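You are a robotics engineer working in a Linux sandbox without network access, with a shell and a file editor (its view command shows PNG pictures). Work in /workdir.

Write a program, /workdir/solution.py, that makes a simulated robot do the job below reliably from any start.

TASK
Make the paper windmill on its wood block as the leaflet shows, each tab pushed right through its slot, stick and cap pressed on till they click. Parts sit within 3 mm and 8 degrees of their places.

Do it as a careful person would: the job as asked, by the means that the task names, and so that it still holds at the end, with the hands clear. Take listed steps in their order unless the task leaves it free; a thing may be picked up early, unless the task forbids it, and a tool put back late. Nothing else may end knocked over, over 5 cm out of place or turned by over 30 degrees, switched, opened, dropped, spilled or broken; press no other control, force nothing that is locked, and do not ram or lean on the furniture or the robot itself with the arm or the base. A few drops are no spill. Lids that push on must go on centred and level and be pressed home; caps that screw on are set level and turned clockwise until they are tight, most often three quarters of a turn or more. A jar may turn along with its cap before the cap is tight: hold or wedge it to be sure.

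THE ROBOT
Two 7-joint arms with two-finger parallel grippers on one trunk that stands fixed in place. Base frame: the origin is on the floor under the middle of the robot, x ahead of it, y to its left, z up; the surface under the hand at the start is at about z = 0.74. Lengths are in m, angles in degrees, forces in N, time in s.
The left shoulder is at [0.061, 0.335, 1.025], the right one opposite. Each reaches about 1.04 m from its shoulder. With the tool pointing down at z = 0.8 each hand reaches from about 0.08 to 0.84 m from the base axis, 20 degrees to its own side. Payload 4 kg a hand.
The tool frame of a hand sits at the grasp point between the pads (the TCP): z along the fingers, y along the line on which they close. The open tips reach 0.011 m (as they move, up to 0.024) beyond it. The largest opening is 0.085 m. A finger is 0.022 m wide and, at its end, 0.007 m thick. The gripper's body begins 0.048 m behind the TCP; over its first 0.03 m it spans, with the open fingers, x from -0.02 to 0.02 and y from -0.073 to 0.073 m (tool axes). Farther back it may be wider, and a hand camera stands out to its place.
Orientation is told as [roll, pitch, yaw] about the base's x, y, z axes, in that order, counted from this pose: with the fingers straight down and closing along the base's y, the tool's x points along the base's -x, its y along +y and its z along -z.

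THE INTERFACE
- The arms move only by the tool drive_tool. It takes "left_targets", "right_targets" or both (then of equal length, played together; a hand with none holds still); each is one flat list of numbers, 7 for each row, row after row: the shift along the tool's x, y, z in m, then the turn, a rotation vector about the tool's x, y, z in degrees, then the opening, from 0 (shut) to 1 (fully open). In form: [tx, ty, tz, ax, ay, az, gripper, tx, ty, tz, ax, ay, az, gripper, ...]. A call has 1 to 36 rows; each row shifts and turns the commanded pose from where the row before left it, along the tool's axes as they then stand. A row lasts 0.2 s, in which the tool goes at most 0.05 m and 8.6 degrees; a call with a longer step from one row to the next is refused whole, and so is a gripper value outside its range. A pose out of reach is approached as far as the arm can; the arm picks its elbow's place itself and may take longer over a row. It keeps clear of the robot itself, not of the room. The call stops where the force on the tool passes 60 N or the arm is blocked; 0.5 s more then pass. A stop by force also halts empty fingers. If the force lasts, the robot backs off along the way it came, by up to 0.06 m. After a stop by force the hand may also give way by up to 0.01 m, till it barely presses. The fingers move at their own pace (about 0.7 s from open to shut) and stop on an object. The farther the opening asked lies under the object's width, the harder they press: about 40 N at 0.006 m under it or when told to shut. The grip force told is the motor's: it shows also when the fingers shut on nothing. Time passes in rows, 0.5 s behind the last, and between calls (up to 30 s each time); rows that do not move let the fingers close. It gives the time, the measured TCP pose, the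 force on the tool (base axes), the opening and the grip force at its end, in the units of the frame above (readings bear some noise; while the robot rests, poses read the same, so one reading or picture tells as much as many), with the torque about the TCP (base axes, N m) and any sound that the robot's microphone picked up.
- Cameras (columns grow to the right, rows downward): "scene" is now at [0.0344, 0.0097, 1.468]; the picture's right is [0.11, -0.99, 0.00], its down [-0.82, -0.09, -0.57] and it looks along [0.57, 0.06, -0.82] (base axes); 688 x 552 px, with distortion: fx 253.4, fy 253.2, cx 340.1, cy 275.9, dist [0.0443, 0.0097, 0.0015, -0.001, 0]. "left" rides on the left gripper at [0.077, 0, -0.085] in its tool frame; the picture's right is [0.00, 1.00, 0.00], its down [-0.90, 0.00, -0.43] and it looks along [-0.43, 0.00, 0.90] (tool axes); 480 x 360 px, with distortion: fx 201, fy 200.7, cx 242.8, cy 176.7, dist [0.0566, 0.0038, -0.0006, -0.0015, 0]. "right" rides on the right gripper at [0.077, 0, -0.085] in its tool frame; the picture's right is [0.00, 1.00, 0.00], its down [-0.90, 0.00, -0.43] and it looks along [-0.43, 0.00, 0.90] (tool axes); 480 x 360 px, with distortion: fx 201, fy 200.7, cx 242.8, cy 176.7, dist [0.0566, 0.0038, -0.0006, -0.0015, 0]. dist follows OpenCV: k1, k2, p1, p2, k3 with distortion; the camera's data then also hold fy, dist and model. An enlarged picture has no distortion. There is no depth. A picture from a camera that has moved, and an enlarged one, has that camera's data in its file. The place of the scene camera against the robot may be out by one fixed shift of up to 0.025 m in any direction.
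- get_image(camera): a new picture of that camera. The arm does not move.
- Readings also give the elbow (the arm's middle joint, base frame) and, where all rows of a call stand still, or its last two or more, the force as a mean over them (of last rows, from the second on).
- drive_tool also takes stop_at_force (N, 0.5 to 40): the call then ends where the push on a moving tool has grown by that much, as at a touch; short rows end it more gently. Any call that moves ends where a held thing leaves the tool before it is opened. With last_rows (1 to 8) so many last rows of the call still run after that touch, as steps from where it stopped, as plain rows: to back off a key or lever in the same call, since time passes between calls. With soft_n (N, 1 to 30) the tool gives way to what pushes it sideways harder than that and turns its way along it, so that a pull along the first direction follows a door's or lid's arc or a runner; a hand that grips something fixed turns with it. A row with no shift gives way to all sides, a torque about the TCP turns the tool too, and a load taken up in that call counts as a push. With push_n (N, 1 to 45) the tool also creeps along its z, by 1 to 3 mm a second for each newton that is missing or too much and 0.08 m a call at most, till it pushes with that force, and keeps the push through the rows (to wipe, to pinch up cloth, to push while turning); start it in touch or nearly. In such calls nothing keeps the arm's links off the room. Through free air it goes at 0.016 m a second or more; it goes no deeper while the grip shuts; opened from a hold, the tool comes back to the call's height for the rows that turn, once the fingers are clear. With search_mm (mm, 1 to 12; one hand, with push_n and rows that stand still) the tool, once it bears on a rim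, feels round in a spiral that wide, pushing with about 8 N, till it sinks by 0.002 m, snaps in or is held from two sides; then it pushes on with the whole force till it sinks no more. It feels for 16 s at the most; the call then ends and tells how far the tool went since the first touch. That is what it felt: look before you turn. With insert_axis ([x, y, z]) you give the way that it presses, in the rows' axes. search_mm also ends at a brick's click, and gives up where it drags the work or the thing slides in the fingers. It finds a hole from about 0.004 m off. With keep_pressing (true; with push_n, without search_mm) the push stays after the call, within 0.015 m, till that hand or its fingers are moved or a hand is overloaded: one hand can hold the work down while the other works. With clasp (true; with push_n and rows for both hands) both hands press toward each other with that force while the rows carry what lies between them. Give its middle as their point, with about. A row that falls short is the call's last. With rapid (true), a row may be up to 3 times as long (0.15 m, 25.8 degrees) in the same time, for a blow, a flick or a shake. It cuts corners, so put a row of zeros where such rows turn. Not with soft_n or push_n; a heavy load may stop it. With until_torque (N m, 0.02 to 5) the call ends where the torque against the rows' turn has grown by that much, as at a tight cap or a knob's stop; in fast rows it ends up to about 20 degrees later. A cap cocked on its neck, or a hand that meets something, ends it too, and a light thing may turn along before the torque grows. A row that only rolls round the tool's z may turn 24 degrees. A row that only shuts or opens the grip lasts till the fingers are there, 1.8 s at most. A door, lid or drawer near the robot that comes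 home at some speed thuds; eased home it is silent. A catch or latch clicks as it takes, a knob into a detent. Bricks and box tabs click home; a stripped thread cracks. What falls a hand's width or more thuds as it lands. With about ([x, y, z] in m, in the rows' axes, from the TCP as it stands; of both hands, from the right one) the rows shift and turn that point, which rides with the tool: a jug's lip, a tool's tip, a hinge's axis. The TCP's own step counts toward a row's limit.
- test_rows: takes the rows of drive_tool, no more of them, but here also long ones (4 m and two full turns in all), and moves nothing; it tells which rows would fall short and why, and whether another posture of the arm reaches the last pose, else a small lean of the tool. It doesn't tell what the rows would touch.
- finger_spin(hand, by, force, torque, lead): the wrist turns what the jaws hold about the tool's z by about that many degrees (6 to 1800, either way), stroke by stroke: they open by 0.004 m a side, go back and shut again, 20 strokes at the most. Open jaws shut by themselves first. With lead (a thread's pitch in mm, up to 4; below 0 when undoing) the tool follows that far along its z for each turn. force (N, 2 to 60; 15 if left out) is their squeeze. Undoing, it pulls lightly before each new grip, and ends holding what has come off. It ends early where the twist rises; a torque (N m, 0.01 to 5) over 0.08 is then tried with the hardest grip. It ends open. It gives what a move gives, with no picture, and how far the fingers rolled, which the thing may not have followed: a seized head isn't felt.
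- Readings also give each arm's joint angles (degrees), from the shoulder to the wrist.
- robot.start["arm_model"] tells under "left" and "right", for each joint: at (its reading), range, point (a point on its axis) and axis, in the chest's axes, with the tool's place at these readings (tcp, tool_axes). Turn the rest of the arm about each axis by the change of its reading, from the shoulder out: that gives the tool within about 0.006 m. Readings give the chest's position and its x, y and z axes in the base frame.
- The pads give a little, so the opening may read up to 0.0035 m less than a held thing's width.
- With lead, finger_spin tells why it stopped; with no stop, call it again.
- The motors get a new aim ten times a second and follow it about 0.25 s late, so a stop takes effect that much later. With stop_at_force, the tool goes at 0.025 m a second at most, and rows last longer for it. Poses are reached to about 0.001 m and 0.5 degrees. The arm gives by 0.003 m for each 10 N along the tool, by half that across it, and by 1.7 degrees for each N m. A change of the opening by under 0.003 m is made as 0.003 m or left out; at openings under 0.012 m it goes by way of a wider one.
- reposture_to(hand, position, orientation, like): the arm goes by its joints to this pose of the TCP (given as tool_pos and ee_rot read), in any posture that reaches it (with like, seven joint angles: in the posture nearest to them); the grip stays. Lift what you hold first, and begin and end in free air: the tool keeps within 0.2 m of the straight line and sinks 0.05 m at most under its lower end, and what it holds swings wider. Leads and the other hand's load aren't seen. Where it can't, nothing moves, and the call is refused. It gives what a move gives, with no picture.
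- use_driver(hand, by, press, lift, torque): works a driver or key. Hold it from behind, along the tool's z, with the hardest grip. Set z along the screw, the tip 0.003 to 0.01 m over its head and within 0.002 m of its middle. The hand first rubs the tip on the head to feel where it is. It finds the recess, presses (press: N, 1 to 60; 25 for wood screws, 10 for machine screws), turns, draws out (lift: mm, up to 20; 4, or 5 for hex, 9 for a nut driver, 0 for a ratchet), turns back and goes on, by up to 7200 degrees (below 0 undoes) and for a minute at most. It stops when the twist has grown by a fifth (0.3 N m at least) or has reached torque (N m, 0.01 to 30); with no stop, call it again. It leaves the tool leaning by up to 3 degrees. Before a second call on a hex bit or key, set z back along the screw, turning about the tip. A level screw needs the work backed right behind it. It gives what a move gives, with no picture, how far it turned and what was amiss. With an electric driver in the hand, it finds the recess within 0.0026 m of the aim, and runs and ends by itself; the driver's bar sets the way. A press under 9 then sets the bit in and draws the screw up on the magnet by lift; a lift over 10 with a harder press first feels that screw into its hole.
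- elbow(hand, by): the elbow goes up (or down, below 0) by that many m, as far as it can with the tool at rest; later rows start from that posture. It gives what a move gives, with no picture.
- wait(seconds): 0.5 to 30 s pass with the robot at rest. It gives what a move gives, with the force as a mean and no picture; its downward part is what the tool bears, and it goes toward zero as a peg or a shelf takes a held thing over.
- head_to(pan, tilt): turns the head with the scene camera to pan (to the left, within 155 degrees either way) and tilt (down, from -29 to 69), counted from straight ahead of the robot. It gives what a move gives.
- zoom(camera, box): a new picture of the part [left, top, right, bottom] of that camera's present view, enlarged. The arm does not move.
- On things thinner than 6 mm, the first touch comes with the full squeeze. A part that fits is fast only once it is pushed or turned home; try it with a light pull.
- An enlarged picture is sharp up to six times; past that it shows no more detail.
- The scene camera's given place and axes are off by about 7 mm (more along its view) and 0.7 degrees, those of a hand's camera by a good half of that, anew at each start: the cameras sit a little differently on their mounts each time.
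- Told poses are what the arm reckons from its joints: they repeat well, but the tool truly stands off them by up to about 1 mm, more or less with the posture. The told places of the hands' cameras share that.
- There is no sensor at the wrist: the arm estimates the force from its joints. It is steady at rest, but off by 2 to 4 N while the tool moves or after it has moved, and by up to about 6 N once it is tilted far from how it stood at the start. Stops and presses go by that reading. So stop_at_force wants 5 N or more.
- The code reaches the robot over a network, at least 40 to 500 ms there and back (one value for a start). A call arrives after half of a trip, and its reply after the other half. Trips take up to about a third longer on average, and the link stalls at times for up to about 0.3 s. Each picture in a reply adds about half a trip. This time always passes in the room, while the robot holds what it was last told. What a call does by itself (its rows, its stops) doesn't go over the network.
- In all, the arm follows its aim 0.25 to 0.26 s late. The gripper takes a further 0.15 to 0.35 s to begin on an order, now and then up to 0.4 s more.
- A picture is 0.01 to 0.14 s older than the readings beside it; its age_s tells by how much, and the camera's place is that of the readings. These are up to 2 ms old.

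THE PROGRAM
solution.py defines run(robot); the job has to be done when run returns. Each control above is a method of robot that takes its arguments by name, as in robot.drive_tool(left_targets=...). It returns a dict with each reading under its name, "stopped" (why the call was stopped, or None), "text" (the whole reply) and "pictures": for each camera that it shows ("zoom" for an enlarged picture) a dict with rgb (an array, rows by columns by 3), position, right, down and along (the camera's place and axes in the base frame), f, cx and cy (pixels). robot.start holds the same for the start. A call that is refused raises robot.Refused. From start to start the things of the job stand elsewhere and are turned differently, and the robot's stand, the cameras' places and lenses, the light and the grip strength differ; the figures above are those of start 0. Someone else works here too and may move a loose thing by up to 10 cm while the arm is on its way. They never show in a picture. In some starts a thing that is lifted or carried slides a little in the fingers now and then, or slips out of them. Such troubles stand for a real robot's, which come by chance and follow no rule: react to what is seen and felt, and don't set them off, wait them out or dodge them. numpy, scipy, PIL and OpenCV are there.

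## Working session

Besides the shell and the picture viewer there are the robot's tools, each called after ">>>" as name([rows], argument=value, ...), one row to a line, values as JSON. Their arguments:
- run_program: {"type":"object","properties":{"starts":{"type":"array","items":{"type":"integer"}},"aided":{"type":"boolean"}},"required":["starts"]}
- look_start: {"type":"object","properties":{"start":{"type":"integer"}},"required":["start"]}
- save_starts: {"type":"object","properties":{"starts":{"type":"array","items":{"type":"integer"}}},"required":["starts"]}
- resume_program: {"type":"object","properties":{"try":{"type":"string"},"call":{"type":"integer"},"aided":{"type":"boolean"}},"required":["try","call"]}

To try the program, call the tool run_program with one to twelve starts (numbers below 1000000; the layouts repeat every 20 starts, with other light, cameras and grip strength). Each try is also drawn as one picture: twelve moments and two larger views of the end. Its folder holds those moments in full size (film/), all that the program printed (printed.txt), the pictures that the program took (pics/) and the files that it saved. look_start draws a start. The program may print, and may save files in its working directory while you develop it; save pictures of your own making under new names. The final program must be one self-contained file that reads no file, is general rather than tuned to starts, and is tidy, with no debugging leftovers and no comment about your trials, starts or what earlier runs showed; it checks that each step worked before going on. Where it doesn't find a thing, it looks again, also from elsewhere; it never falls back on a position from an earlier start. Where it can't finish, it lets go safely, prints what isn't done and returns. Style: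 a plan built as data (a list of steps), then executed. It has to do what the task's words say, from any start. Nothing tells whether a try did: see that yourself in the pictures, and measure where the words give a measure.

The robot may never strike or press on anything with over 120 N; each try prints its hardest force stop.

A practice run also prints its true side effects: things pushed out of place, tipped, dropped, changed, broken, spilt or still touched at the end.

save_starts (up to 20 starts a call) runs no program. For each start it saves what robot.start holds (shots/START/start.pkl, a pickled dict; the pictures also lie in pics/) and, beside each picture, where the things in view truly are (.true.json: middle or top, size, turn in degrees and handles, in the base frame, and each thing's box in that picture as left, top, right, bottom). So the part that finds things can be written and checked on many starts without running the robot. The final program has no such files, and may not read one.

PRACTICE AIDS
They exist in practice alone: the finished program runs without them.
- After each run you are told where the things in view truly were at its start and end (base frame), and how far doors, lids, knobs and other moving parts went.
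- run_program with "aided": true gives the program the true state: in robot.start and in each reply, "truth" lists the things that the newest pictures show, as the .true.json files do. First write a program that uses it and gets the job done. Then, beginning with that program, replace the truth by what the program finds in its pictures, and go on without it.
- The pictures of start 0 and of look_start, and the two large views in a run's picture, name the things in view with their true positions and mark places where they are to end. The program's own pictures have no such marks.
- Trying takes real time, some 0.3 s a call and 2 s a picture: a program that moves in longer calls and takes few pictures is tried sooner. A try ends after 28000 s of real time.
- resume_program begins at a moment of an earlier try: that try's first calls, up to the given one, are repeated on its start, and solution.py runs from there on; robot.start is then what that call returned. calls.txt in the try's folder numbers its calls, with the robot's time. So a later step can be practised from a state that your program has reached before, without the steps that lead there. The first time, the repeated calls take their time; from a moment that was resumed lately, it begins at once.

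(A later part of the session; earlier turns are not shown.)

```bash
cd /workdir; cat src/d_job.py
```

```text
# ---------------------------------------------------------------- the work place

PARKED = Pose(vec(400, -450, 1050), attitude(0, 0, 90), 85.0)
TABLE_HEIGHT = 740.0
# With this lean, a hand's camera looks straight down on what is between the fingertips.
LEAN, PLACING_AZIMUTH = 37.0, 100.0
# A part is taken with one of these leans and put down with the other, which gives it a quarter turn.
TURNING_LEANS, TURNING_BACK = (55.0, -35.0), 5.0


def insist(found, what):
    if found is None:
        raise Failed(f"{what} was not found")
    return found


class Job:
    """The two hands and what has been found out about the work so far."""

    def __init__(self, robot):
        self.link = Link(robot)
        self.left, self.right = Hand(self.link, "left"), Hand(self.link, "right")
        self.board = self.card = self.hub = self.handle = self.stick = self.pin = None
        self.loose, self.creased, self.shade, self.hold = [], set(), 1, None
        self.seating_depth, self.handle_height, self.clicks_before = 46.0, np.inf, 0

    @property
    def clear_height(self):
        return self.board.origin[2] + 105

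    def floor_under(self, point):
        """The height of the table or of the fixture under a point."""
        tops = [middle[2] + half[2] for middle, half, azimuth in FIXTURES
                if (np.abs(relative(level_frame(vec(*middle), azimuth), relative(self.board, point))) < np.add(half, 3))[:2].all()]
        return self.board.origin[2] + max([TABLE_TOP, *tops])

    def obstacles(self, floor, apart_from):
        """What stands above the level `floor`, as boxes; a loose part at `apart_from` is left out."""
        boxes = [Box(level_frame(within(self.board, *middle), facing(self.board) + azimuth), half) for middle, half, azimuth in FIXTURES]
        boxes.append(Box(level_frame(self.card.origin - UP * 30, facing(self.card) + 45), (101, 101, 31 + 40 * bool(self.creased))))
        boxes += [Box(level_frame(part.middle, turn), (9, 3.8, 9)) for part in self.loose for turn in (0, 45, 90, 135)
                  if np.linalg.norm(flat(part.middle - apart_from)) > 12]
        return [box for box in boxes if box.frame.origin[2] + box.half[2] > floor + 0.5]

    def look_down(self, hand, point, rot, radius, distance=175.0):
        """An enlarged picture of a point from straight above it."""
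        goal = hand.viewpoint(point + UP * distance, rot, 85.0 if distance > 200 else 60.0)
        near = np.linalg.norm(flat(goal.tip - hand.pose.tip)) < 100 and np.linalg.norm(rotvec_of(rot @ hand.rot.T)) < 10
        hand.travel(goal, -np.inf if near else self.clear_height)
        return hand.look(point, radius)

    def surveys(self):
        """Wide pictures of the place of the loose parts first, then of the rest of the table."""
        for x, y, azimuth in ((0, 200, 90), (30, 230, 130), (0, -20, 90), (0, -240, 90), (-60, 200, 60)):
            eye = within(self.board, x, y, 350)
            self.left.travel(self.left.viewpoint(eye, attitude(azimuth, 14)), self.clear_height)
            view = self.left.snap()
            under = at_height(eye, self.board.origin[2] + BOARD_TOP + 7)
            self.loose = [Part(kind, middle, None, 0.0) for kind in (BEAD, CAP) for middle, _, _ in blobs(view, kind, under, 280, 1.0)
                          if self.pin is None or np.linalg.norm(flat(view.towards(middle, self.pin[2] + 15) - self.pin)) > 25]
            yield view


def calibrate(hand, card, attitudes, height):
    """Look at the card from several sides, to learn where it is and how the camera sits on the hand."""
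    views, guesses = [], []
    for rot in attitudes:
        pose = hand.viewpoint(card.origin, rot)
        _, down, along = hand.eye(pose)[1].T
        hand.travel(shifted(pose, -220 * unit(along - 0.15 * down)), height)
        view = hand.look(card.origin, 85)
        found = find_hub(view, card.origin, 45)
        if found is not None:
            card = turned_nearest(found, facing(card))
            views.append(view)
            guesses.append(card)
    if len(views) < len(attitudes) - 1:
        raise Failed(f"the {hand.side} camera did not see the card")
    card, hand.mount = fit_card(views, guesses, calibrate=True)
    return card


def sight_card(job):
    """Roughly where the card lies, from the head or else from the left hand."""
    near = vec(500, 60, TABLE_HEIGHT - TABLE_TOP)
    for box in ([190, 190, 490, 380], [100, 130, 400, 370], [290, 130, 590, 370]):
        card = find_hub(View(job.link.call("zoom", camera="scene", box=box)["pictures"]["zoom"]), near, 250)
        if card is not None:
            return card
    for y in (0, 150, -150):
        card = find_hub(job.look_down(job.left, near + vec(0, y, 0), attitude(110, 20), 200, 300), near + vec(0, y, 0), 200)
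        if card is not None:
            return card
    raise Failed("the card was not found")


def find_work(job):
    job.right.travel(PARKED)
    card = turned_nearest(sight_card(job), -45)
    job.left.joints.left_bound = card.origin[1] + 440
    job.card = calibrate(job.left, card, [attitude(90, 30, 0), attitude(0, 0, 90), attitude(0, 0, 0), attitude(0, 0, -90), attitude(80, 35)], -np.inf)
    job.board = level_frame(job.card.origin, facing(job.card) + 45)


# ---------------------------------------------------------------- the stick

def see_handle(job, lean):
    handle = job.handle or level_frame(within(job.board, 0, -308, BLOCK_TOP), facing(job.board) - 90)
    for distance, radius in ((175, 45), (260, 90), (175, 45)):
        view = job.look_down(job.left, within(handle, 32, 0), attitude(facing(handle) + 180, lean), radius, distance)
        found = find_handle(view, handle)
        if found is not None and distance < 200 and np.linalg.norm(found.origin - handle.origin) < 10:
            return found
        handle = found or handle
    raise Failed("the handle was not found")


def stick_on(handle):
    return Frame(within(handle, HANDLE_PEGS[0] - STICK_HOLES[0], 0, STICK_THICK), handle.axes)


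def stick_grip(stick, lean, depth):
    """The hand across the stick between its holes, its lowest corner `depth` under the stick's top."""
    rot = attitude(facing(stick) + 180, lean)
    return Pose(within(stick, 30, 0, -depth) + 11 * rot[:, 0], rot, 12.0)


def see_stick(job):
    for view in job.surveys():
        stick = find_stick(view, within(job.board, 0, 165, -12), 130)
        if stick is not None:
            return stick
    raise Failed("the stick was not found")


def set_stick(job):
    """Take the stick and set its holes over the handle's pegs."""
    hand = job.left
    stick = see_stick(job)
    rough = stick_on(level_frame(within(job.board, 0, -308, BLOCK_TOP), facing(job.board) - 90))
    lean = max((15, 20, 25, 30, 35), key=lambda a: min(hand.joints.ease(stick_grip(stick, a, 0), stick_grip(rough, a, 0)), 25) - a / 4)
    job.handle = job.handle or see_handle(job, lean)
    view = job.look_down(hand, within(stick, 38, 0), attitude(facing(stick) + 180, lean), 40, 165)
    stick = insist(find_holes(view, stick, 12), "the stick")
    note("stick", stick.origin, facing(stick), "lean", lean)
    grip = stick_grip(stick, lean, STICK_THICK + 2)
    hand.settle(shifted(opened(grip, 30), UP * 10))
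    hand.bear_down(opened(grip, 30), 3)
    hand.take(grip.gap, 2 * STICK_HALF[1], "the stick")
    held, goal, job.clicks_before = hand.pose, stick_on(job.handle), job.link.clicks
    hand.rise(20, 5)
    for miss in ((0, 0), (0.5, 0), (-0.5, 0)):
        hand.travel(shifted(carrying(held, stick, goal), goal.axes @ vec(0, 36, 22)), goal.origin[2] + 22)
        guess = carried(stick, held, hand.pose)
        stick, held = insist(find_holes(hand.look(within(guess, 38, 0), 35), guess, 8), "the stick in the hand"), hand.pose
        note("in hand", relative(guess, stick.origin), facing(stick) - facing(guess))
        stick = stick._replace(origin=at_height(stick.origin, guess.origin[2]))
        seat = shifted(carrying(held, stick, goal), goal.axes @ vec(*miss, 0))
        hand.settle(shifted(seat, UP * 8))
        left = hand.bear_down(seat)
        note("stick down", hand.pose.tip - seat.tip, hand.reading("wrist_force"), job.link.clicks)
        if left < 3.9:
            hand.rise(0.5)
            hand.release(28)
            hand.rise(12)
            return
        hand.rise(15, 5)
    raise Failed("the stick did not go over the pegs")


def press_stick(job):
    stick = stick_on(job.handle)
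    press_home(job, within(stick, 38, 0), job.left.rot, "the stick")


def locate_pin(job):
    stick = stick_on(job.handle)
    for azimuth in (PLACING_AZIMUTH, PLACING_AZIMUTH + 30):
        job.pin = find_pin(job.look_down(job.left, within(stick, STICK_PIN, 0), attitude(azimuth, LEAN), 30), stick)
        if job.pin is not None:
            note("pin", job.pin, relative(stick, job.pin))
            return
    raise Failed("the pin was not found")


def press_home(job, top, rot, what):
    """Press straight down with the shut fingers until it has clicked; `top` is where the pressed spot ends up."""
    hand, home, lag = job.left, Pose(top + 11 * rot[:, 0], rot, 0.0), np.zeros(3)
    hand.grip(0)
    hand.settle(shifted(home, UP * 8))
    # The arm gives, so each push adds to the one before; their sum is taken back along the same line.
    for depth in (5, 7, 8.5, 10):
        goal = Pose(home.tip - UP * depth, hand.rot, 0.0)
        stopped = hand.move(goal, goal, goal, step=2.5)
        lag = 0 * lag if stopped else lag + goal.tip - hand.pose.tip
        note("press", depth, hand.pose.tip - home.tip, hand.reading("wrist_force"), job.link.clicks)
        if job.link.clicks > job.clicks_before:
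            break
    hand.go(shifted(hand.pose, -lag), shifted(hand.pose, UP * 30 - lag), step=6)
    note("pressed", hand.pose.tip - home.tip)
    if job.link.clicks == job.clicks_before:
        raise Failed(f"{what} did not click")


# ---------------------------------------------------------------- the handle

def handle_pose(job, height, gap=0.0, along=0.0, across=0.0):
    """The right hand near the handle's free end, its lowest corner at that height over the handle's top."""
    rot = attitude(facing(job.handle), 20)
    return Pose(within(job.handle, 150 + along, across, height) + 11 * rot[:, 0], rot, gap)


def lay_handle_back(job):
    """Push the handle against the head of its pocket and work its free end down into the other one."""
    hand = job.right
    hand.go(handle_pose(job, 20), handle_pose(job, 20, 30), step=8)
    hand.settle(handle_pose(job, -3, 30))
    hand.grip(4)
    hand.go(*(handle_pose(job, height, 4, along, across) for height, along, across in
              ((-3, -9, 0), (-9, -9, 0), (-9, -9, 4), (-9, -9, -4), (-9, -9, 0), (-6, -3, 0))), step=1.5)
    hand.release(30)
    hand.rise(30)


def hold_handle(job):
    """Press the handle into its pockets, since a side push on the pin would lever it out; feel that it lies in them."""
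    hand = job.right
    for _ in range(3):
        if not hand.pressing:
            hand.travel(handle_pose(job, 9), job.clear_height)
            hand.press(8, keep=True)
        job.handle_height = min(job.handle_height, hand.pose.tip[2])
        note("handle", hand.pose.tip - handle_pose(job, 0).tip, hand.pose.tip[2] - job.handle_height, hand.reading("wrist_force"))
        if hand.pose.tip[2] < job.handle_height + 1.8:
            return
        let_handle_go(job)
        lay_handle_back(job)
    raise Failed("the handle has come out of its pocket")


def let_handle_go(job):
    if job.right.pressing:
        job.right.rise(35, 6)


# ---------------------------------------------------------------- the beads and the cap

def part_grip(job, part, azimuth, lean, back=0.0, lift=0.0):
    """The hand on a part, its lowest corner `back` from the part's middle towards the wrist."""
    rot, side = attitude(azimuth, lean), np.sign(lean)
    corner = at_height(part.middle, job.floor_under(part.middle) + part.kind.bare + lift) + side * back * heading(azimuth)
    return Pose(corner + side * 11 * rot[:, 0], rot, part.kind.width - 6)


def best_grip(job, part, stances, backs=(0, 3, 6)):
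    """Among these (azimuth, lean), the grip with most room for hand and arm: (merit, pose, azimuth, lean)."""
    boxes, rated = job.obstacles(job.floor_under(part.middle), part.middle), []
    for azimuth, lean in stances:
        grips = {(back, lift): part_grip(job, part, azimuth, lean, back, lift) for back in backs for lift in (0, 2.5)}
        room, grip = max(((min(clearance(opened(grip, part.kind.width + 10), boxes), 4) - (back - backs[0]) / 6 - lift / 3, grip)
                          for (back, lift), grip in grips.items()), key=lambda rating: rating[0])
        ease = job.left.joints.ease(grip, shifted(grip, UP * 60))
        rated.append((min(room, ease / 4) + min(ease, 30) / 30 - abs(wrap(azimuth - PLACING_AZIMUTH)) / 400, grip, azimuth, lean))
    return max(rated, key=lambda rating: rating[0])


def upright_grip(job, part):
    return best_grip(job, part, [(azimuth, LEAN) for azimuth in range(-180, 180, 15)])


def inspect(job, part):
    """Look at a part from straight above, to learn exactly where and how it stands."""
    rot, near = upright_grip(job, part)[1].rot, part.middle
    for radius in (28, 60, 28):
        near = at_height(near, job.floor_under(near) + 8)
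        view = job.look_down(job.left, near, rot, radius)
        found = blobs(view, part.kind, near, radius, 0.25)
        if found and radius < 30 and np.linalg.norm(found[0][0] - near) < 8:
            seen = insist(describe(view, part.kind, found[0][0]), f"the {part.kind.name}")
            height = part.kind.width if seen.stance == "lying" else part.kind.height
            return seen._replace(middle=at_height(seen.middle, job.floor_under(seen.middle) + height / 2))
        near = found[0][0] if found else near
    raise Failed(f"the {part.kind.name} was not found")


def find_part(job, kind):
    """The loose part of this kind that is easiest to take."""
    for _ in job.surveys():
        found = [part for part in job.loose if part.kind is kind]
        if found:
            return inspect(job, max(found, key=lambda part: upright_grip(job, part)[0]))
    raise Failed(f"the {kind.name} was not found")


def take(job, part, grip):
    """Shut the fingers on a part and lift it."""
    hand, ready = job.left, opened(grip, part.kind.width + 10)
    near = np.linalg.norm(flat(ready.tip - hand.pose.tip)) < 30 and np.linalg.norm(rotvec_of(ready.rot @ hand.rot.T)) < 5
    hand.travel(shifted(ready, UP * 20), -np.inf if near else job.clear_height)
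    if hand.feel(ready, step=4):
        raise Failed(f"something is in the way beside the {part.kind.name}")
    hand.settle(ready)
    hand.take(grip.gap, part.kind.width, f"the {part.kind.name}")
    note("take", hand.pose.tip - grip.tip, hand.width)
    hand.rise(30)
    return hand.taken_at


def turning_place(job, part):
    """A free spot on the board, and an azimuth, at which the hand can lean far either way."""
    rated = []
    for x, y in product((-90, 0, 90), (-160, 215, 265)):
        spot = part._replace(middle=within(job.board, x, y, BOARD_TOP + 8))
        boxes = job.obstacles(spot.middle[2] - 8, part.middle)
        for azimuth in range(0, 360, 30):
            grips = [opened(part_grip(job, spot, azimuth, lean, TURNING_BACK), 45) for lean in TURNING_LEANS]
            if min(clearance(grip, boxes) for grip in grips) > 8 and clearance(Pose(spot.middle, DOWNWARD, 20.0), boxes) > 8:
                rated.append((min(job.left.joints.ease(*grips), 25) - np.linalg.norm(spot.middle - part.middle) / 100, spot, azimuth))
    if not rated:
        raise Failed(f"there is no room to turn the {part.kind.name} over")
    return max(rated, key=lambda rating: rating[0])[1:]


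def stand_up(job, part):
    """Turn a part over, a quarter turn at a time, until it stands upright."""
    hand, known = job.left, None
    for _ in range(6):
        if part.stance == "upright":
            return part
        azimuths = range(0, 360, 15) if part.stance != "lying" else (part.azimuth, part.azimuth + 180)
        stances = [(a, lean) for a in azimuths for lean in TURNING_LEANS
                   if known is None or part.stance != "lying" or heading(a) @ known * lean > 0]
        merit, grip, _, lean = best_grip(job, part, stances, (TURNING_BACK,))
        end_lean = sum(TURNING_LEANS) - lean
        if merit < 1:
            merit, grip, _, lean = best_grip(job, part, [(a, lean) for a in azimuths for lean in (10, 25)])
            end_lean = lean
        spot, azimuth = turning_place(job, part)
        note("turn", merit, lean, end_lean, spot.middle, azimuth)
        held = take(job, part, grip)
        rot = attitude(azimuth, end_lean)
        down = Pose(spot.middle + rot @ held.rot.T @ (held.tip - part.middle), rot, held.gap)
        drop = max(part.kind.height, part.kind.width) / 2
        low = min(outline(down)[:, 2].min(), spot.middle[2] - drop)
        down = shifted(down, UP * (job.floor_under(spot.middle) - low))
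        hand.travel(shifted(down, UP * 6), job.clear_height)
        hand.feel(shifted(down, -UP * 3), 8)
        hand.rise(1)
        hand.release(part.kind.width + 10)
        hand.rise(30)
        turn = rot @ held.rot.T
        known = turn @ (-UP if part.stance == "upside down" else known) if part.stance == "upside down" or known is not None else None
        part = inspect(job, spot)
    raise Failed(f"the {part.kind.name} could not be stood upright")


def see_held(job, part, held):
    """Where the middle of the part in the hand now is."""
    hand = job.left
    guess = carried(level_frame(part.middle, 0), held, hand.pose).origin
    top = guess + UP * (part.kind.height / 2 - 1)
    found = blobs(hand.look(top, 22), part.kind, top, 16, 0.15)
    if not found or not hand.holds(part.kind.width):
        raise Failed(f"the {part.kind.name} has slipped out of the fingers")
    note("held", found[0][0] - top, found[0][1].sum() * 0.15 ** 2)
    return at_height(found[0][0], guess[2])


def on_pin(job, view, kind, rest):
    """Whether such a part is seen on the pin; its middle tells where the pin now stands."""
    top = job.pin + UP * (rest + kind.height - 1)
    found = [middle for middle, _, _ in blobs(view, kind, top, 16, 0.2) if np.linalg.norm(middle - top) < 3.5]
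    note("on pin", [(b[0] - top, b[1].sum() * 0.04) for b in blobs(view, kind, top, 16, 0.2)])
    job.pin = at_height(found[0], job.pin[2]) if found else job.pin
    return bool(found)


def thread_part(job, kind, rest):
    """Put a part on the pin; its foot ends `rest` above the stick."""
    hand, job.clicks_before = job.left, job.link.clicks
    part = stand_up(job, find_part(job, kind))
    held = take(job, part, upright_grip(job, part)[1])
    seat = job.pin + UP * (rest + kind.height / 2)
    entry = PIN_LENGTH - rest
    rot = attitude(PLACING_AZIMUTH, LEAN)
    goal = Pose(seat + rot @ held.rot.T @ (held.tip - part.middle), rot, held.gap)
    hand.travel(shifted(goal, UP * (entry + 8)), job.clear_height)
    hand.settle(shifted(goal, UP * (entry + 6)))
    goal = shifted(hand.pose, seat - see_held(job, part, held))
    hand.settle(shifted(goal, UP * (entry + 2)))
    left = hand.bear_down(shifted(goal, UP * (entry - 5)))
    note("entered", left, hand.pose.tip - goal.tip - UP * entry, hand.reading("wrist_force"))
    if left > 3:
        raise Failed(f"the {kind.name} did not go on the pin")
    touched = hand.feel(shifted(hand.pose, UP * (goal.tip[2] + 1.3 - hand.pose.tip[2])), 12, 3)
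    note("down", touched, hand.pose.tip - goal.tip, hand.reading("wrist_force"), job.link.clicks)
    hand.release(kind.width + 5)
    hand.rise(45)
    if not on_pin(job, hand.look(seat, 22), kind, rest):
        raise Failed(f"the {kind.name} is not on the pin")
```

```bash
cd /workdir; cat src/e_card.py src/f_fold.py src/z_plan.py
```

```text
# ---------------------------------------------------------------- the card onto the pin

# The card is pinched at this point of its rim, on the strip that does not fold.
PINCH_AT, PINCH_DEPTH, PINCH_TILT = (113.6, -25.9), 16.0, 10.0


def under_rim(card, azimuth, tilt, depth, lift):
    """The open hand lying nearly level, its lower finger `depth` under the card's rim and raising it by `lift`."""
    rot = attitude(azimuth, 90 - tilt, 90)
    upward = rot[:, 1] * np.sign(rot[2, 1])
    rim = within(card, *PINCH_AT, lift - CARD_THICK) - heading(azimuth) * lift ** 2 / 330
    return Pose(rim + rot[:, 2] * depth + upward * 10, rot, 20.0)


def see_card(job, hand, view, guess, level=True):
    """The card's frame from one picture."""
    found = insist(find_hub(view, guess.origin, 25), "the card")
    guess = Frame(found.origin, turned(UP * wrap(facing(found) - facing(guess), 90)) @ guess.axes)
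    return fit_card([view], [guess], level=level)[0]


def take_card(job):
    """Slip a finger under the card's rim, raise the rim until the hand lies in the card's plane, and pinch it."""
    hand = job.right
    card = job.card = see_card(job, job.left, job.look_down(job.left, job.card.origin, attitude(PLACING_AZIMUTH, 25), 85, 240), job.card)
    note("card", card.origin - job.board.origin, facing(card))
    card = card._replace(origin=at_height(card.origin, job.board.origin[2]))
    job.left.travel(shifted(job.left.pose, vec(0, 100, 100)))
    azimuth = facing(card) - 33
    entry = under_rim(card, azimuth, 33, PINCH_DEPTH + 3, -1.5)
    hand.travel(shifted(entry, 36 * heading(azimuth) + UP * 15), job.clear_height + 20)
    hand.settle(shifted(entry, 36 * heading(azimuth)))
    hand.go(entry, step=8)
    hand.go(*(under_rim(card, azimuth, 33 + s * (PINCH_TILT - 33), PINCH_DEPTH + 3 - 3 * s, 25 * s) for s in (0.25, 0.5, 0.75, 1, 1)), step=3, turn=3)
    hand.take(0, CARD_THICK, "the card")
    note("pinch", hand.width, hand.reading("wrist_force"))
    axes = turned(heading(azimuth + 90) * -PINCH_TILT) @ card.axes
    return Frame(hand.pose.tip - hand.rot[:, 2] * (PINCH_DEPTH + 1) - axes @ vec(*PINCH_AT, -CARD_THICK / 2), axes)


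def overlook(job):
    """A picture from high above the pin, where the left hand is clear of the card."""
    job.left.travel(job.left.viewpoint(job.pin + UP * 290, attitude(PLACING_AZIMUTH, LEAN), 60.0))


def thread_card(job):
    """Bring the card's hole over the pin under the left hand's camera, and slide it about on the pin until it drops."""
    hand = job.right
    overlook(job)
    if not on_pin(job, job.left.look(job.pin, 20), BEAD, 0.0):
        raise Failed("the first bead is not on the pin")
    top, card, held = job.pin + UP * PIN_LENGTH, take_card(job), hand.pose
    goal = carrying(held, card, Frame(top + UP * 12, turned(UP * wrap(facing(job.board) - 55 - facing(card))) @ card.axes))
    hand.rise(30, 6)
    hand.go(*(pose._replace(tip=at_height(pose.tip, top[2] + 65)) for pose in (held, goal)), goal, step=25, turn=4)
    overlook(job)

    def sight():
        guess = carried(card, held, hand.pose)
        seen = see_card(job, job.left, job.left.look(guess.origin, 85), guess, level=False)
        note("card in hand", seen.origin - guess.origin, rotvec_of(seen.axes @ guess.axes.T), seen.origin - top)
        return seen, hand.pose

    for height in (5, 2):
        card, held = sight()
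        hand.settle(shifted(held, top + UP * height - card.origin))
    hand.bear_down(shifted(held, top - UP * 7 - card.origin))
    for miss in [np.zeros(3)] * 2 + [radius * heading(azimuth) for radius in (1.3, 2.4) for azimuth in range(0, 360, 90)]:
        card, held = sight()
        if card.origin[2] < top[2] - 3.5:
            break
        hand.go(*[shifted(held, flat(top + miss - card.origin))] * 2, step=1)
    else:
        raise Failed("the card did not go on the pin")
    hand.go(shifted(hand.pose, -UP * 5), step=1.5)
    hand.release(14)
    hand.go(shifted(hand.pose, -flat(hand.rot[:, 2]) * 45), step=5)
    hand.rise(70)
    job.card = level_frame(job.pin + UP * BEAD_REST, facing(card))


def see_threaded_card(job):
    overlook(job)
    card = see_card(job, job.left, job.left.look(job.card.origin, 85), job.card, level=False)
    note("card left", card.origin - job.card.origin, rotvec_of(card.axes @ job.card.axes.T))
    if np.linalg.norm(card.origin - job.card.origin) > 5:
        raise Failed("the card does not lie on the bead")
    job.card = level_frame(at_height(card.origin, job.card.origin[2]), facing(card))


# ---------------------------------------------------------------- turning the card on the pin

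# Each vane is folded while its cut points this way.
STATION = -70.0
# The lean and the force with which the left hand holds the card down: folded vanes must pass under it, or the right hand work beside it.
FOR_TURNING, FOR_FOLDING = (30.0, 10.0), (40.0, 22.0)


def clamp_pose(job, lean):
    """The left fingers on the card either side of the pin, leaning away from the vane at the station."""
    rot = attitude(STATION + 180, lean, 0)
    return Pose(job.card.origin - 11 * rot[:, 0], rot, 9.0)


def hold_down(job, hold):
    """Press the card onto the bead; half folded, it would tip over if it were left alone."""
    if job.hold == hold:
        return
    hand, (lean, force) = job.left, hold
    clamp = clamp_pose(job, lean)
    if job.hold is None:
        hand.travel(drawn_back(clamp, 45), job.card.origin[2] + 45)
        hand.settle(drawn_back(clamp, 3))
    else:
        hand.go(clamp, turn=4)
    job.hold = hold
    hand.press(force, keep=True)
    note("clamp", hand.pose.tip - clamp.tip, hand.reading("wrist_force"), hand.width)


def let_up(job):
    """Take the left hand off the card, and out of the right camera's way."""
    if job.hold is not None:
        job.hold = None
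        job.left.press(1)
        note("unloaded", job.left.pose.tip - clamp_pose(job, 40).tip, job.left.reading("wrist_force"))
        job.left.go(drawn_back(opened(job.left.pose, 13), 3), drawn_back(opened(job.left.pose, 13), 45), step=8)
        note("let up", job.left.pose.tip - clamp_pose(job, 40).tip)
    job.left.travel(shifted(clamp_pose(job, 40), heading(STATION + 180) * 110 + UP * 90), job.clear_height)


def measure_card(job):
    """The right hand learns how its camera sits, and where the card lies."""
    let_up(job)
    let_handle_go(job)
    attitudes = [attitude(-85, 40, 180), attitude(-110, 25, 135), attitude(-100, 10, 45), attitude(-70, 30, 90)]
    hub = calibrate(job.right, job.card, attitudes, -np.inf)
    job.shade = np.sign(strips_seen(job.right.look(hub.origin, 100), hub, 5))
    job.hub = hub._replace(origin=hub.origin - UP * 0.5)
    note("hub", job.hub.origin - job.card.origin, facing(job.hub) - facing(job.card), job.right.mount, job.shade)


def see_hub(job):
    """Measure the card with the right hand's camera, from the posture in which that hand folds; gives the vanes' angles."""
    hand, middle = job.right, job.hub.origin + 15 * heading(STATION)
    pose = hand.viewpoint(middle, attitude(STATION, 30, 90), 60.0)
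    _, down, along = hand.eye(pose)[1].T
    hand.travel(shifted(pose, -220 * unit(along - 0.15 * down)), middle[2] + 70)
    view = hand.look(middle, 100)
    wheel = insist(find_wheel(view, job.hub, job.shade), "the card on the pin")
    job.hub = level_frame(wheel.origin, facing(wheel))
    job.card = job.card._replace(axes=job.hub.axes)
    return fold_angles(view, wheel)


def push_round(job, by):
    """Turn the card by pushing the edge of a strip with the shut fingers."""
    hand = job.right
    number = round(wrap(-110 - by / 2 - facing(job.hub)) / 90) % 4
    u, v, normal = (112, -27.5, -45) if by > 0 else (105, -1, 90) if number in job.creased else (107, 32.5, 45)

    def pusher(angle, clear=0.0):
        frame = level_frame(job.hub.origin, facing(job.hub) + 90 * number + angle)
        azimuth = facing(frame) + wrap(normal - 90, 180)
        return Pose(within(frame, *(vec(u, v) + (11 + clear) * polar(normal)), -6.5), attitude(azimuth, 12, 90), 0.0)

    hand.travel(shifted(pusher(0, 8), UP * 14), job.hub.origin[2] + 60)
    hand.go(pusher(0, 8), step=8)
    hand.go(*(pusher(angle) for angle in np.linspace(0, by, int(abs(by) / 6) + 2)), pusher(by), pusher(by, 8), step=8)
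    job.hub = level_frame(job.hub.origin, facing(job.hub) + by / 2)
    hand.go(shifted(hand.pose, UP * 65), step=25)


def turn_card(job, azimuth):
    """Turn the card until its first vane points that way."""
    for _ in range(8):
        see_hub(job)
        by = wrap(azimuth - facing(job.hub))
        note("to turn", by)
        if abs(by) < 4:
            return
        push_round(job, np.clip(by, -100, 100))
    raise Failed("the card did not turn as far as it should")


# ---------------------------------------------------------------- folding

# The ends of the pads are rounded, so they hold a fold as if they were this much farther apart.
PAD_ROUNDING = 1.7
# Angles of the vane, of its tip and of the hand, on the way to the slot and on into it.
TO_THE_SLOT = [(54, 152, 28), (60, 156, 24), (66, 155, 22)]
INTO_THE_SLOT = [(69, 153.5, 20), (72, 152.5, 18), (75, 152, 16), (78, 151.5, 15), (80, 152, 14)]


def jaws(vane, corner, gap, tilt, finger, v=15.0):
    """The hand astride a fold, with the end of one pad (finger -1 is the inner, 1 the outer) at corner = (u, z)."""
    u, z = corner - finger * gap / 2 * polar(-tilt)
    return Pose(within(vane, u, v, z), attitude(facing(vane), tilt, 90), gap)


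def jaws_round(vane, vane_angle, tip_angle, tilt, width):
    """The hand that holds the vane and its tip at these angles: the inner pad's end on the tip, the outer pad on the vane."""
    along, off, closing = polar(vane_angle + tip_angle), polar(vane_angle + tip_angle - 90), polar(-tilt)
    span = width + PAD_ROUNDING
    if vane_angle <= 90 - tilt:
        reach = (span - CARD_THICK + CARD_THICK / 2 * off @ closing) / -(along @ closing)
    else:
        outside = polar(vane_angle - 90)
        reach = (CARD_THICK / 2 * (1 - off @ outside) - span * closing @ outside) / (along @ outside)
    return jaws(vane, ridge_of(vane_angle) + reach * along + CARD_THICK / 2 * off + PAD_ROUNDING / 2 * closing, width, tilt, -1)


def crease(job, vane, still_flat):
    """Bend the tip up and then the vane, each from below with the outer finger."""
    hand, tip_hinge, hinge = job.right, vec(VANE_HINGE + VANE_LENGTH, 5), vec(VANE_HINGE, 0)

    def outer(corner, gap=60.0, v=25.0):
        return jaws(vane, np.array(corner), gap, 35, 1, v)

    if still_flat:
        hand.go(outer((140, 40), v=15), outer((137, -14), v=15), step=25)
        arc = [(122, -14), (121.5, -1.5), *(tip_hinge + 50 * polar(t) - 14 * polar(55) for t in (20, 35, 55)),
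               *(tip_hinge + 36 * polar(t) for t in (75, 95, 115, 125))]
        hand.go(*(outer(corner, v=15) for corner in arc), step=7)
        hinges(job, "A")
        hand.go(*(outer(tip_hinge + 36 * polar(t), v=15) for t in (100, 75)), outer((92, 8), v=15), outer((78, -12), 40), step=10)
        hand.go(outer((69, -14), 40), step=6)
    else:
        hand.go(outer((87, 60)), outer((87, 50)), outer((82, 5)), step=10)
    hand.go(outer((69, 0), 45), *(outer(hinge + 32 * polar(t) - 12 * polar(55)) for t in (30, 55)),
            *(outer(hinge + 21 * polar(t)) for t in (75, 95)), step=6)
    hinges(job, "B")
    hand.go(outer((65, 17)), outer((95, 25)), *(jaws(vane, vec(u, z), 60, 35, -1) for u, z in ((46, 94), (85, 85), (80, 55))), step=14)
    hinges(job, "C-")


def tuck(job, vane):
    """Roll the tip inwards between the jaws until its tab clicks into the slot."""
    hand, before = job.right, job.link.clicks
    hand.go(*(jaws(vane, vec(u, z), gap, 35, -1) for u, z, gap in ((72, 55, 45), (45, 55, 45), (33, 45, 45), (30, 35, 45), (35, 29, 35))),
            jaws_round(vane, 46, 135, 35, 24), *[jaws_round(vane, 50, 145, 33, 16)] * 3, step=6)
    hinges(job, "C")
    width = hand.width
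    for shapes in (TO_THE_SLOT, *([shape] for shape in INTO_THE_SLOT)):
        poses = [jaws_round(vane, *shape, width)._replace(gap=hand.gap) for shape in shapes]
        hand.go(*poses, poses[-1], step=2.5)
        hinges(job, (shapes[-1], width))
        if job.link.clicks > before:
            break
    clear = opened(hand.pose, 34)
    hand.go(clear, clear, clear, shifted(clear, -50 * clear.rot[:, 2] + 8 * vane.axes[:, 0]), step=12)
    if job.link.clicks == before:
        raise Failed("the tab did not click into its slot")


def seat(job, vane):
    """Push the ridge towards the hub with the shut fingertips, which drives the tab on."""
    def tips(u, z):
        return jaws(vane, vec(u, z), 0, 45, 0, 22)

    # The push runs down towards the bead, so that it does not tip the card.
    end = tips(job.seating_depth, 35 - 0.45 * (53 - job.seating_depth))
    job.right.travel(tips(70, 62))
    job.right.go(*[tips(67, 43)] * 2, tips(61, 38.6), step=12)
    job.right.go(end, end, end, step=2)
    hinges(job, "seat %.1f" % job.seating_depth)
    note("   at", relative(vane, job.right.pose.tip), job.right.reading("wrist_force") @ vane.axes, job.left.reading("wrist_force"))
    job.right.go(tips(61, 40), tips(66, 67), step=8)


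def fold_vane(job, number):
    """Bring a vane to the station, fold it, and drive its tab right through the slot."""
    job.now = number
    hold_down(job, FOR_TURNING)
    turn_card(job, STATION - 90 * number)
    hold_down(job, FOR_FOLDING)
    if not see_hub(job)[number]:
        still_flat = number not in job.creased
        job.creased.add(number)
        crease(job, quarter_turned(job.hub, number), still_flat)
        tuck(job, quarter_turned(job.hub, number))
    for _ in range(4):
        seat(job, quarter_turned(job.hub, number))
        angle = see_hub(job)[number]
        hinges(job, "seen %.1f" % angle)
        if angle == 0:
            raise Failed("the tab has come out of its slot")
        if angle >= SHUT_ANGLE - 3:
            return
        job.seating_depth = max(job.seating_depth - 2.5, 38.5)
    raise Failed("the tab did not go right through its slot")


# ---------------------------------------------------------------- finishing

def loose_tabs(angles):
    note("angles", angles)
    return np.flatnonzero(angles < SHUT_ANGLE - 7).tolist()


def true_up(job):
    """Turn the wheel to stand as on the leaflet, and fold again any vane whose tab has worked loose."""
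    for _ in range(3):
        let_up(job)
        turn_card(job, facing(job.board) - 45)
        loose = loose_tabs(see_hub(job))
        if not loose:
            return
        for number in loose:
            fold_vane(job, number)
    raise Failed("the tabs do not stay in their slots")


def see_wheel(job):
    """Look straight down on the folded wheel, whose middle is where the pin now stands."""
    view = job.look_down(job.left, job.card.origin, attitude(PLACING_AZIMUTH, LEAN), 100, 230)
    job.card = insist(find_wheel(view, job.card, job.shade), "the wheel")
    job.pin = at_height(job.card.origin, job.pin[2])
    return view


def press_cap(job):
    press_home(job, job.pin + UP * (CAP_REST + 1 + CAP.height), attitude(PLACING_AZIMUTH, LEAN), "the cap")


def check_windmill(job):
    """See that the cap and the tabs are in place and the wheel stands as it should, and take the hands away."""
    view = see_wheel(job)
    if loose_tabs(fold_angles(view, job.card)):
        raise Failed("a tab is out of its slot")
    if not on_pin(job, view, CAP, CAP_REST):
        raise Failed("the cap is not on the pin")
    let_up(job)
    if abs(wrap(facing(job.board) - 45 - facing(job.card))) > 5:
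        turn_card(job, facing(job.board) - 45)
    job.right.travel(PARKED, job.clear_height)


# ---------------------------------------------------------------- the plan

Step = namedtuple("Step", "what action arguments")
TRIES = 4

PLAN = [
    Step("find the card and the board", find_work, ()),
    Step("set the stick on the handle's pegs", set_stick, ()),
    Step("press the stick on", press_stick, ()),
    Step("find the pin", locate_pin, ()),
    Step("hold the handle down", hold_handle, ()),
    Step("put the first bead on the pin", thread_part, (BEAD, 0.0)),
    Step("let the handle go", let_handle_go, ()),
    Step("put the card on the pin", thread_card, ()),
    Step("feel that the handle lies in its pockets", hold_handle, ()),
    Step("see that the card lies on the bead", see_threaded_card, ()),
    Step("measure the card on the pin", measure_card, ()),
    *(Step(f"fold vane {number + 1} and push its tab through its slot", fold_vane, (number,)) for number in range(4)),
    *(Step(f"press tab {number + 1} home once more", fold_vane, (number,)) for number in range(4)),
    Step("turn the wheel to stand as on the leaflet", true_up, ()),
    Step("hold the handle down again", hold_handle, ()),
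    Step("find the pin in the wheel", see_wheel, ()),
    Step("put the second bead on the pin", thread_part, (BEAD, BEAD_REST)),
    Step("put the cap on the pin", thread_part, (CAP, CAP_REST)),
    Step("press the cap on", press_cap, ()),
    Step("let the handle go again", let_handle_go, ()),
    Step("check the windmill", check_windmill, ()),
]


def let_go(job, hands):
    """Put back what these hands still hold, and lift them off the work."""
    for hand in hands:
        try:
            if hand.pressing:
                hand.press(1)
            if hand.taken_at is not None and hand.width > hand.gap + 0.5:
                hand.travel(shifted(hand.taken_at, UP * 8), job.clear_height)
                hand.bear_down(shifted(hand.taken_at, UP * 1), 2)
            if hand.taken_at is not None:
                hand.release(hand.gap + 16)
                hand.go(drawn_back(hand.pose, 35), step=6)
            if job.board is not None and hand.pose.tip[2] < job.clear_height - 5:
                hand.rise(job.clear_height - hand.pose.tip[2], 20)
        except Failed as trouble:
            print(f"While letting go: {trouble}.")


def perform(job, step):
    for _ in range(TRIES):
        try:
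            step.action(job, *step.arguments)
            return True
        except Failed as trouble:
            print(f"Trying to {step.what}: {trouble}.")
            let_go(job, [hand for hand in (job.right, job.left) if not hand.pressing])
    return False


def run(robot):
    job = Job(robot)
    for index, step in enumerate(PLAN):
        if not perform(job, step):
            let_go(job, (job.right, job.left))
            print("Not done: " + "; ".join(left.what for left in PLAN[index:]) + ".")
            return
    print("The windmill is finished.")
```

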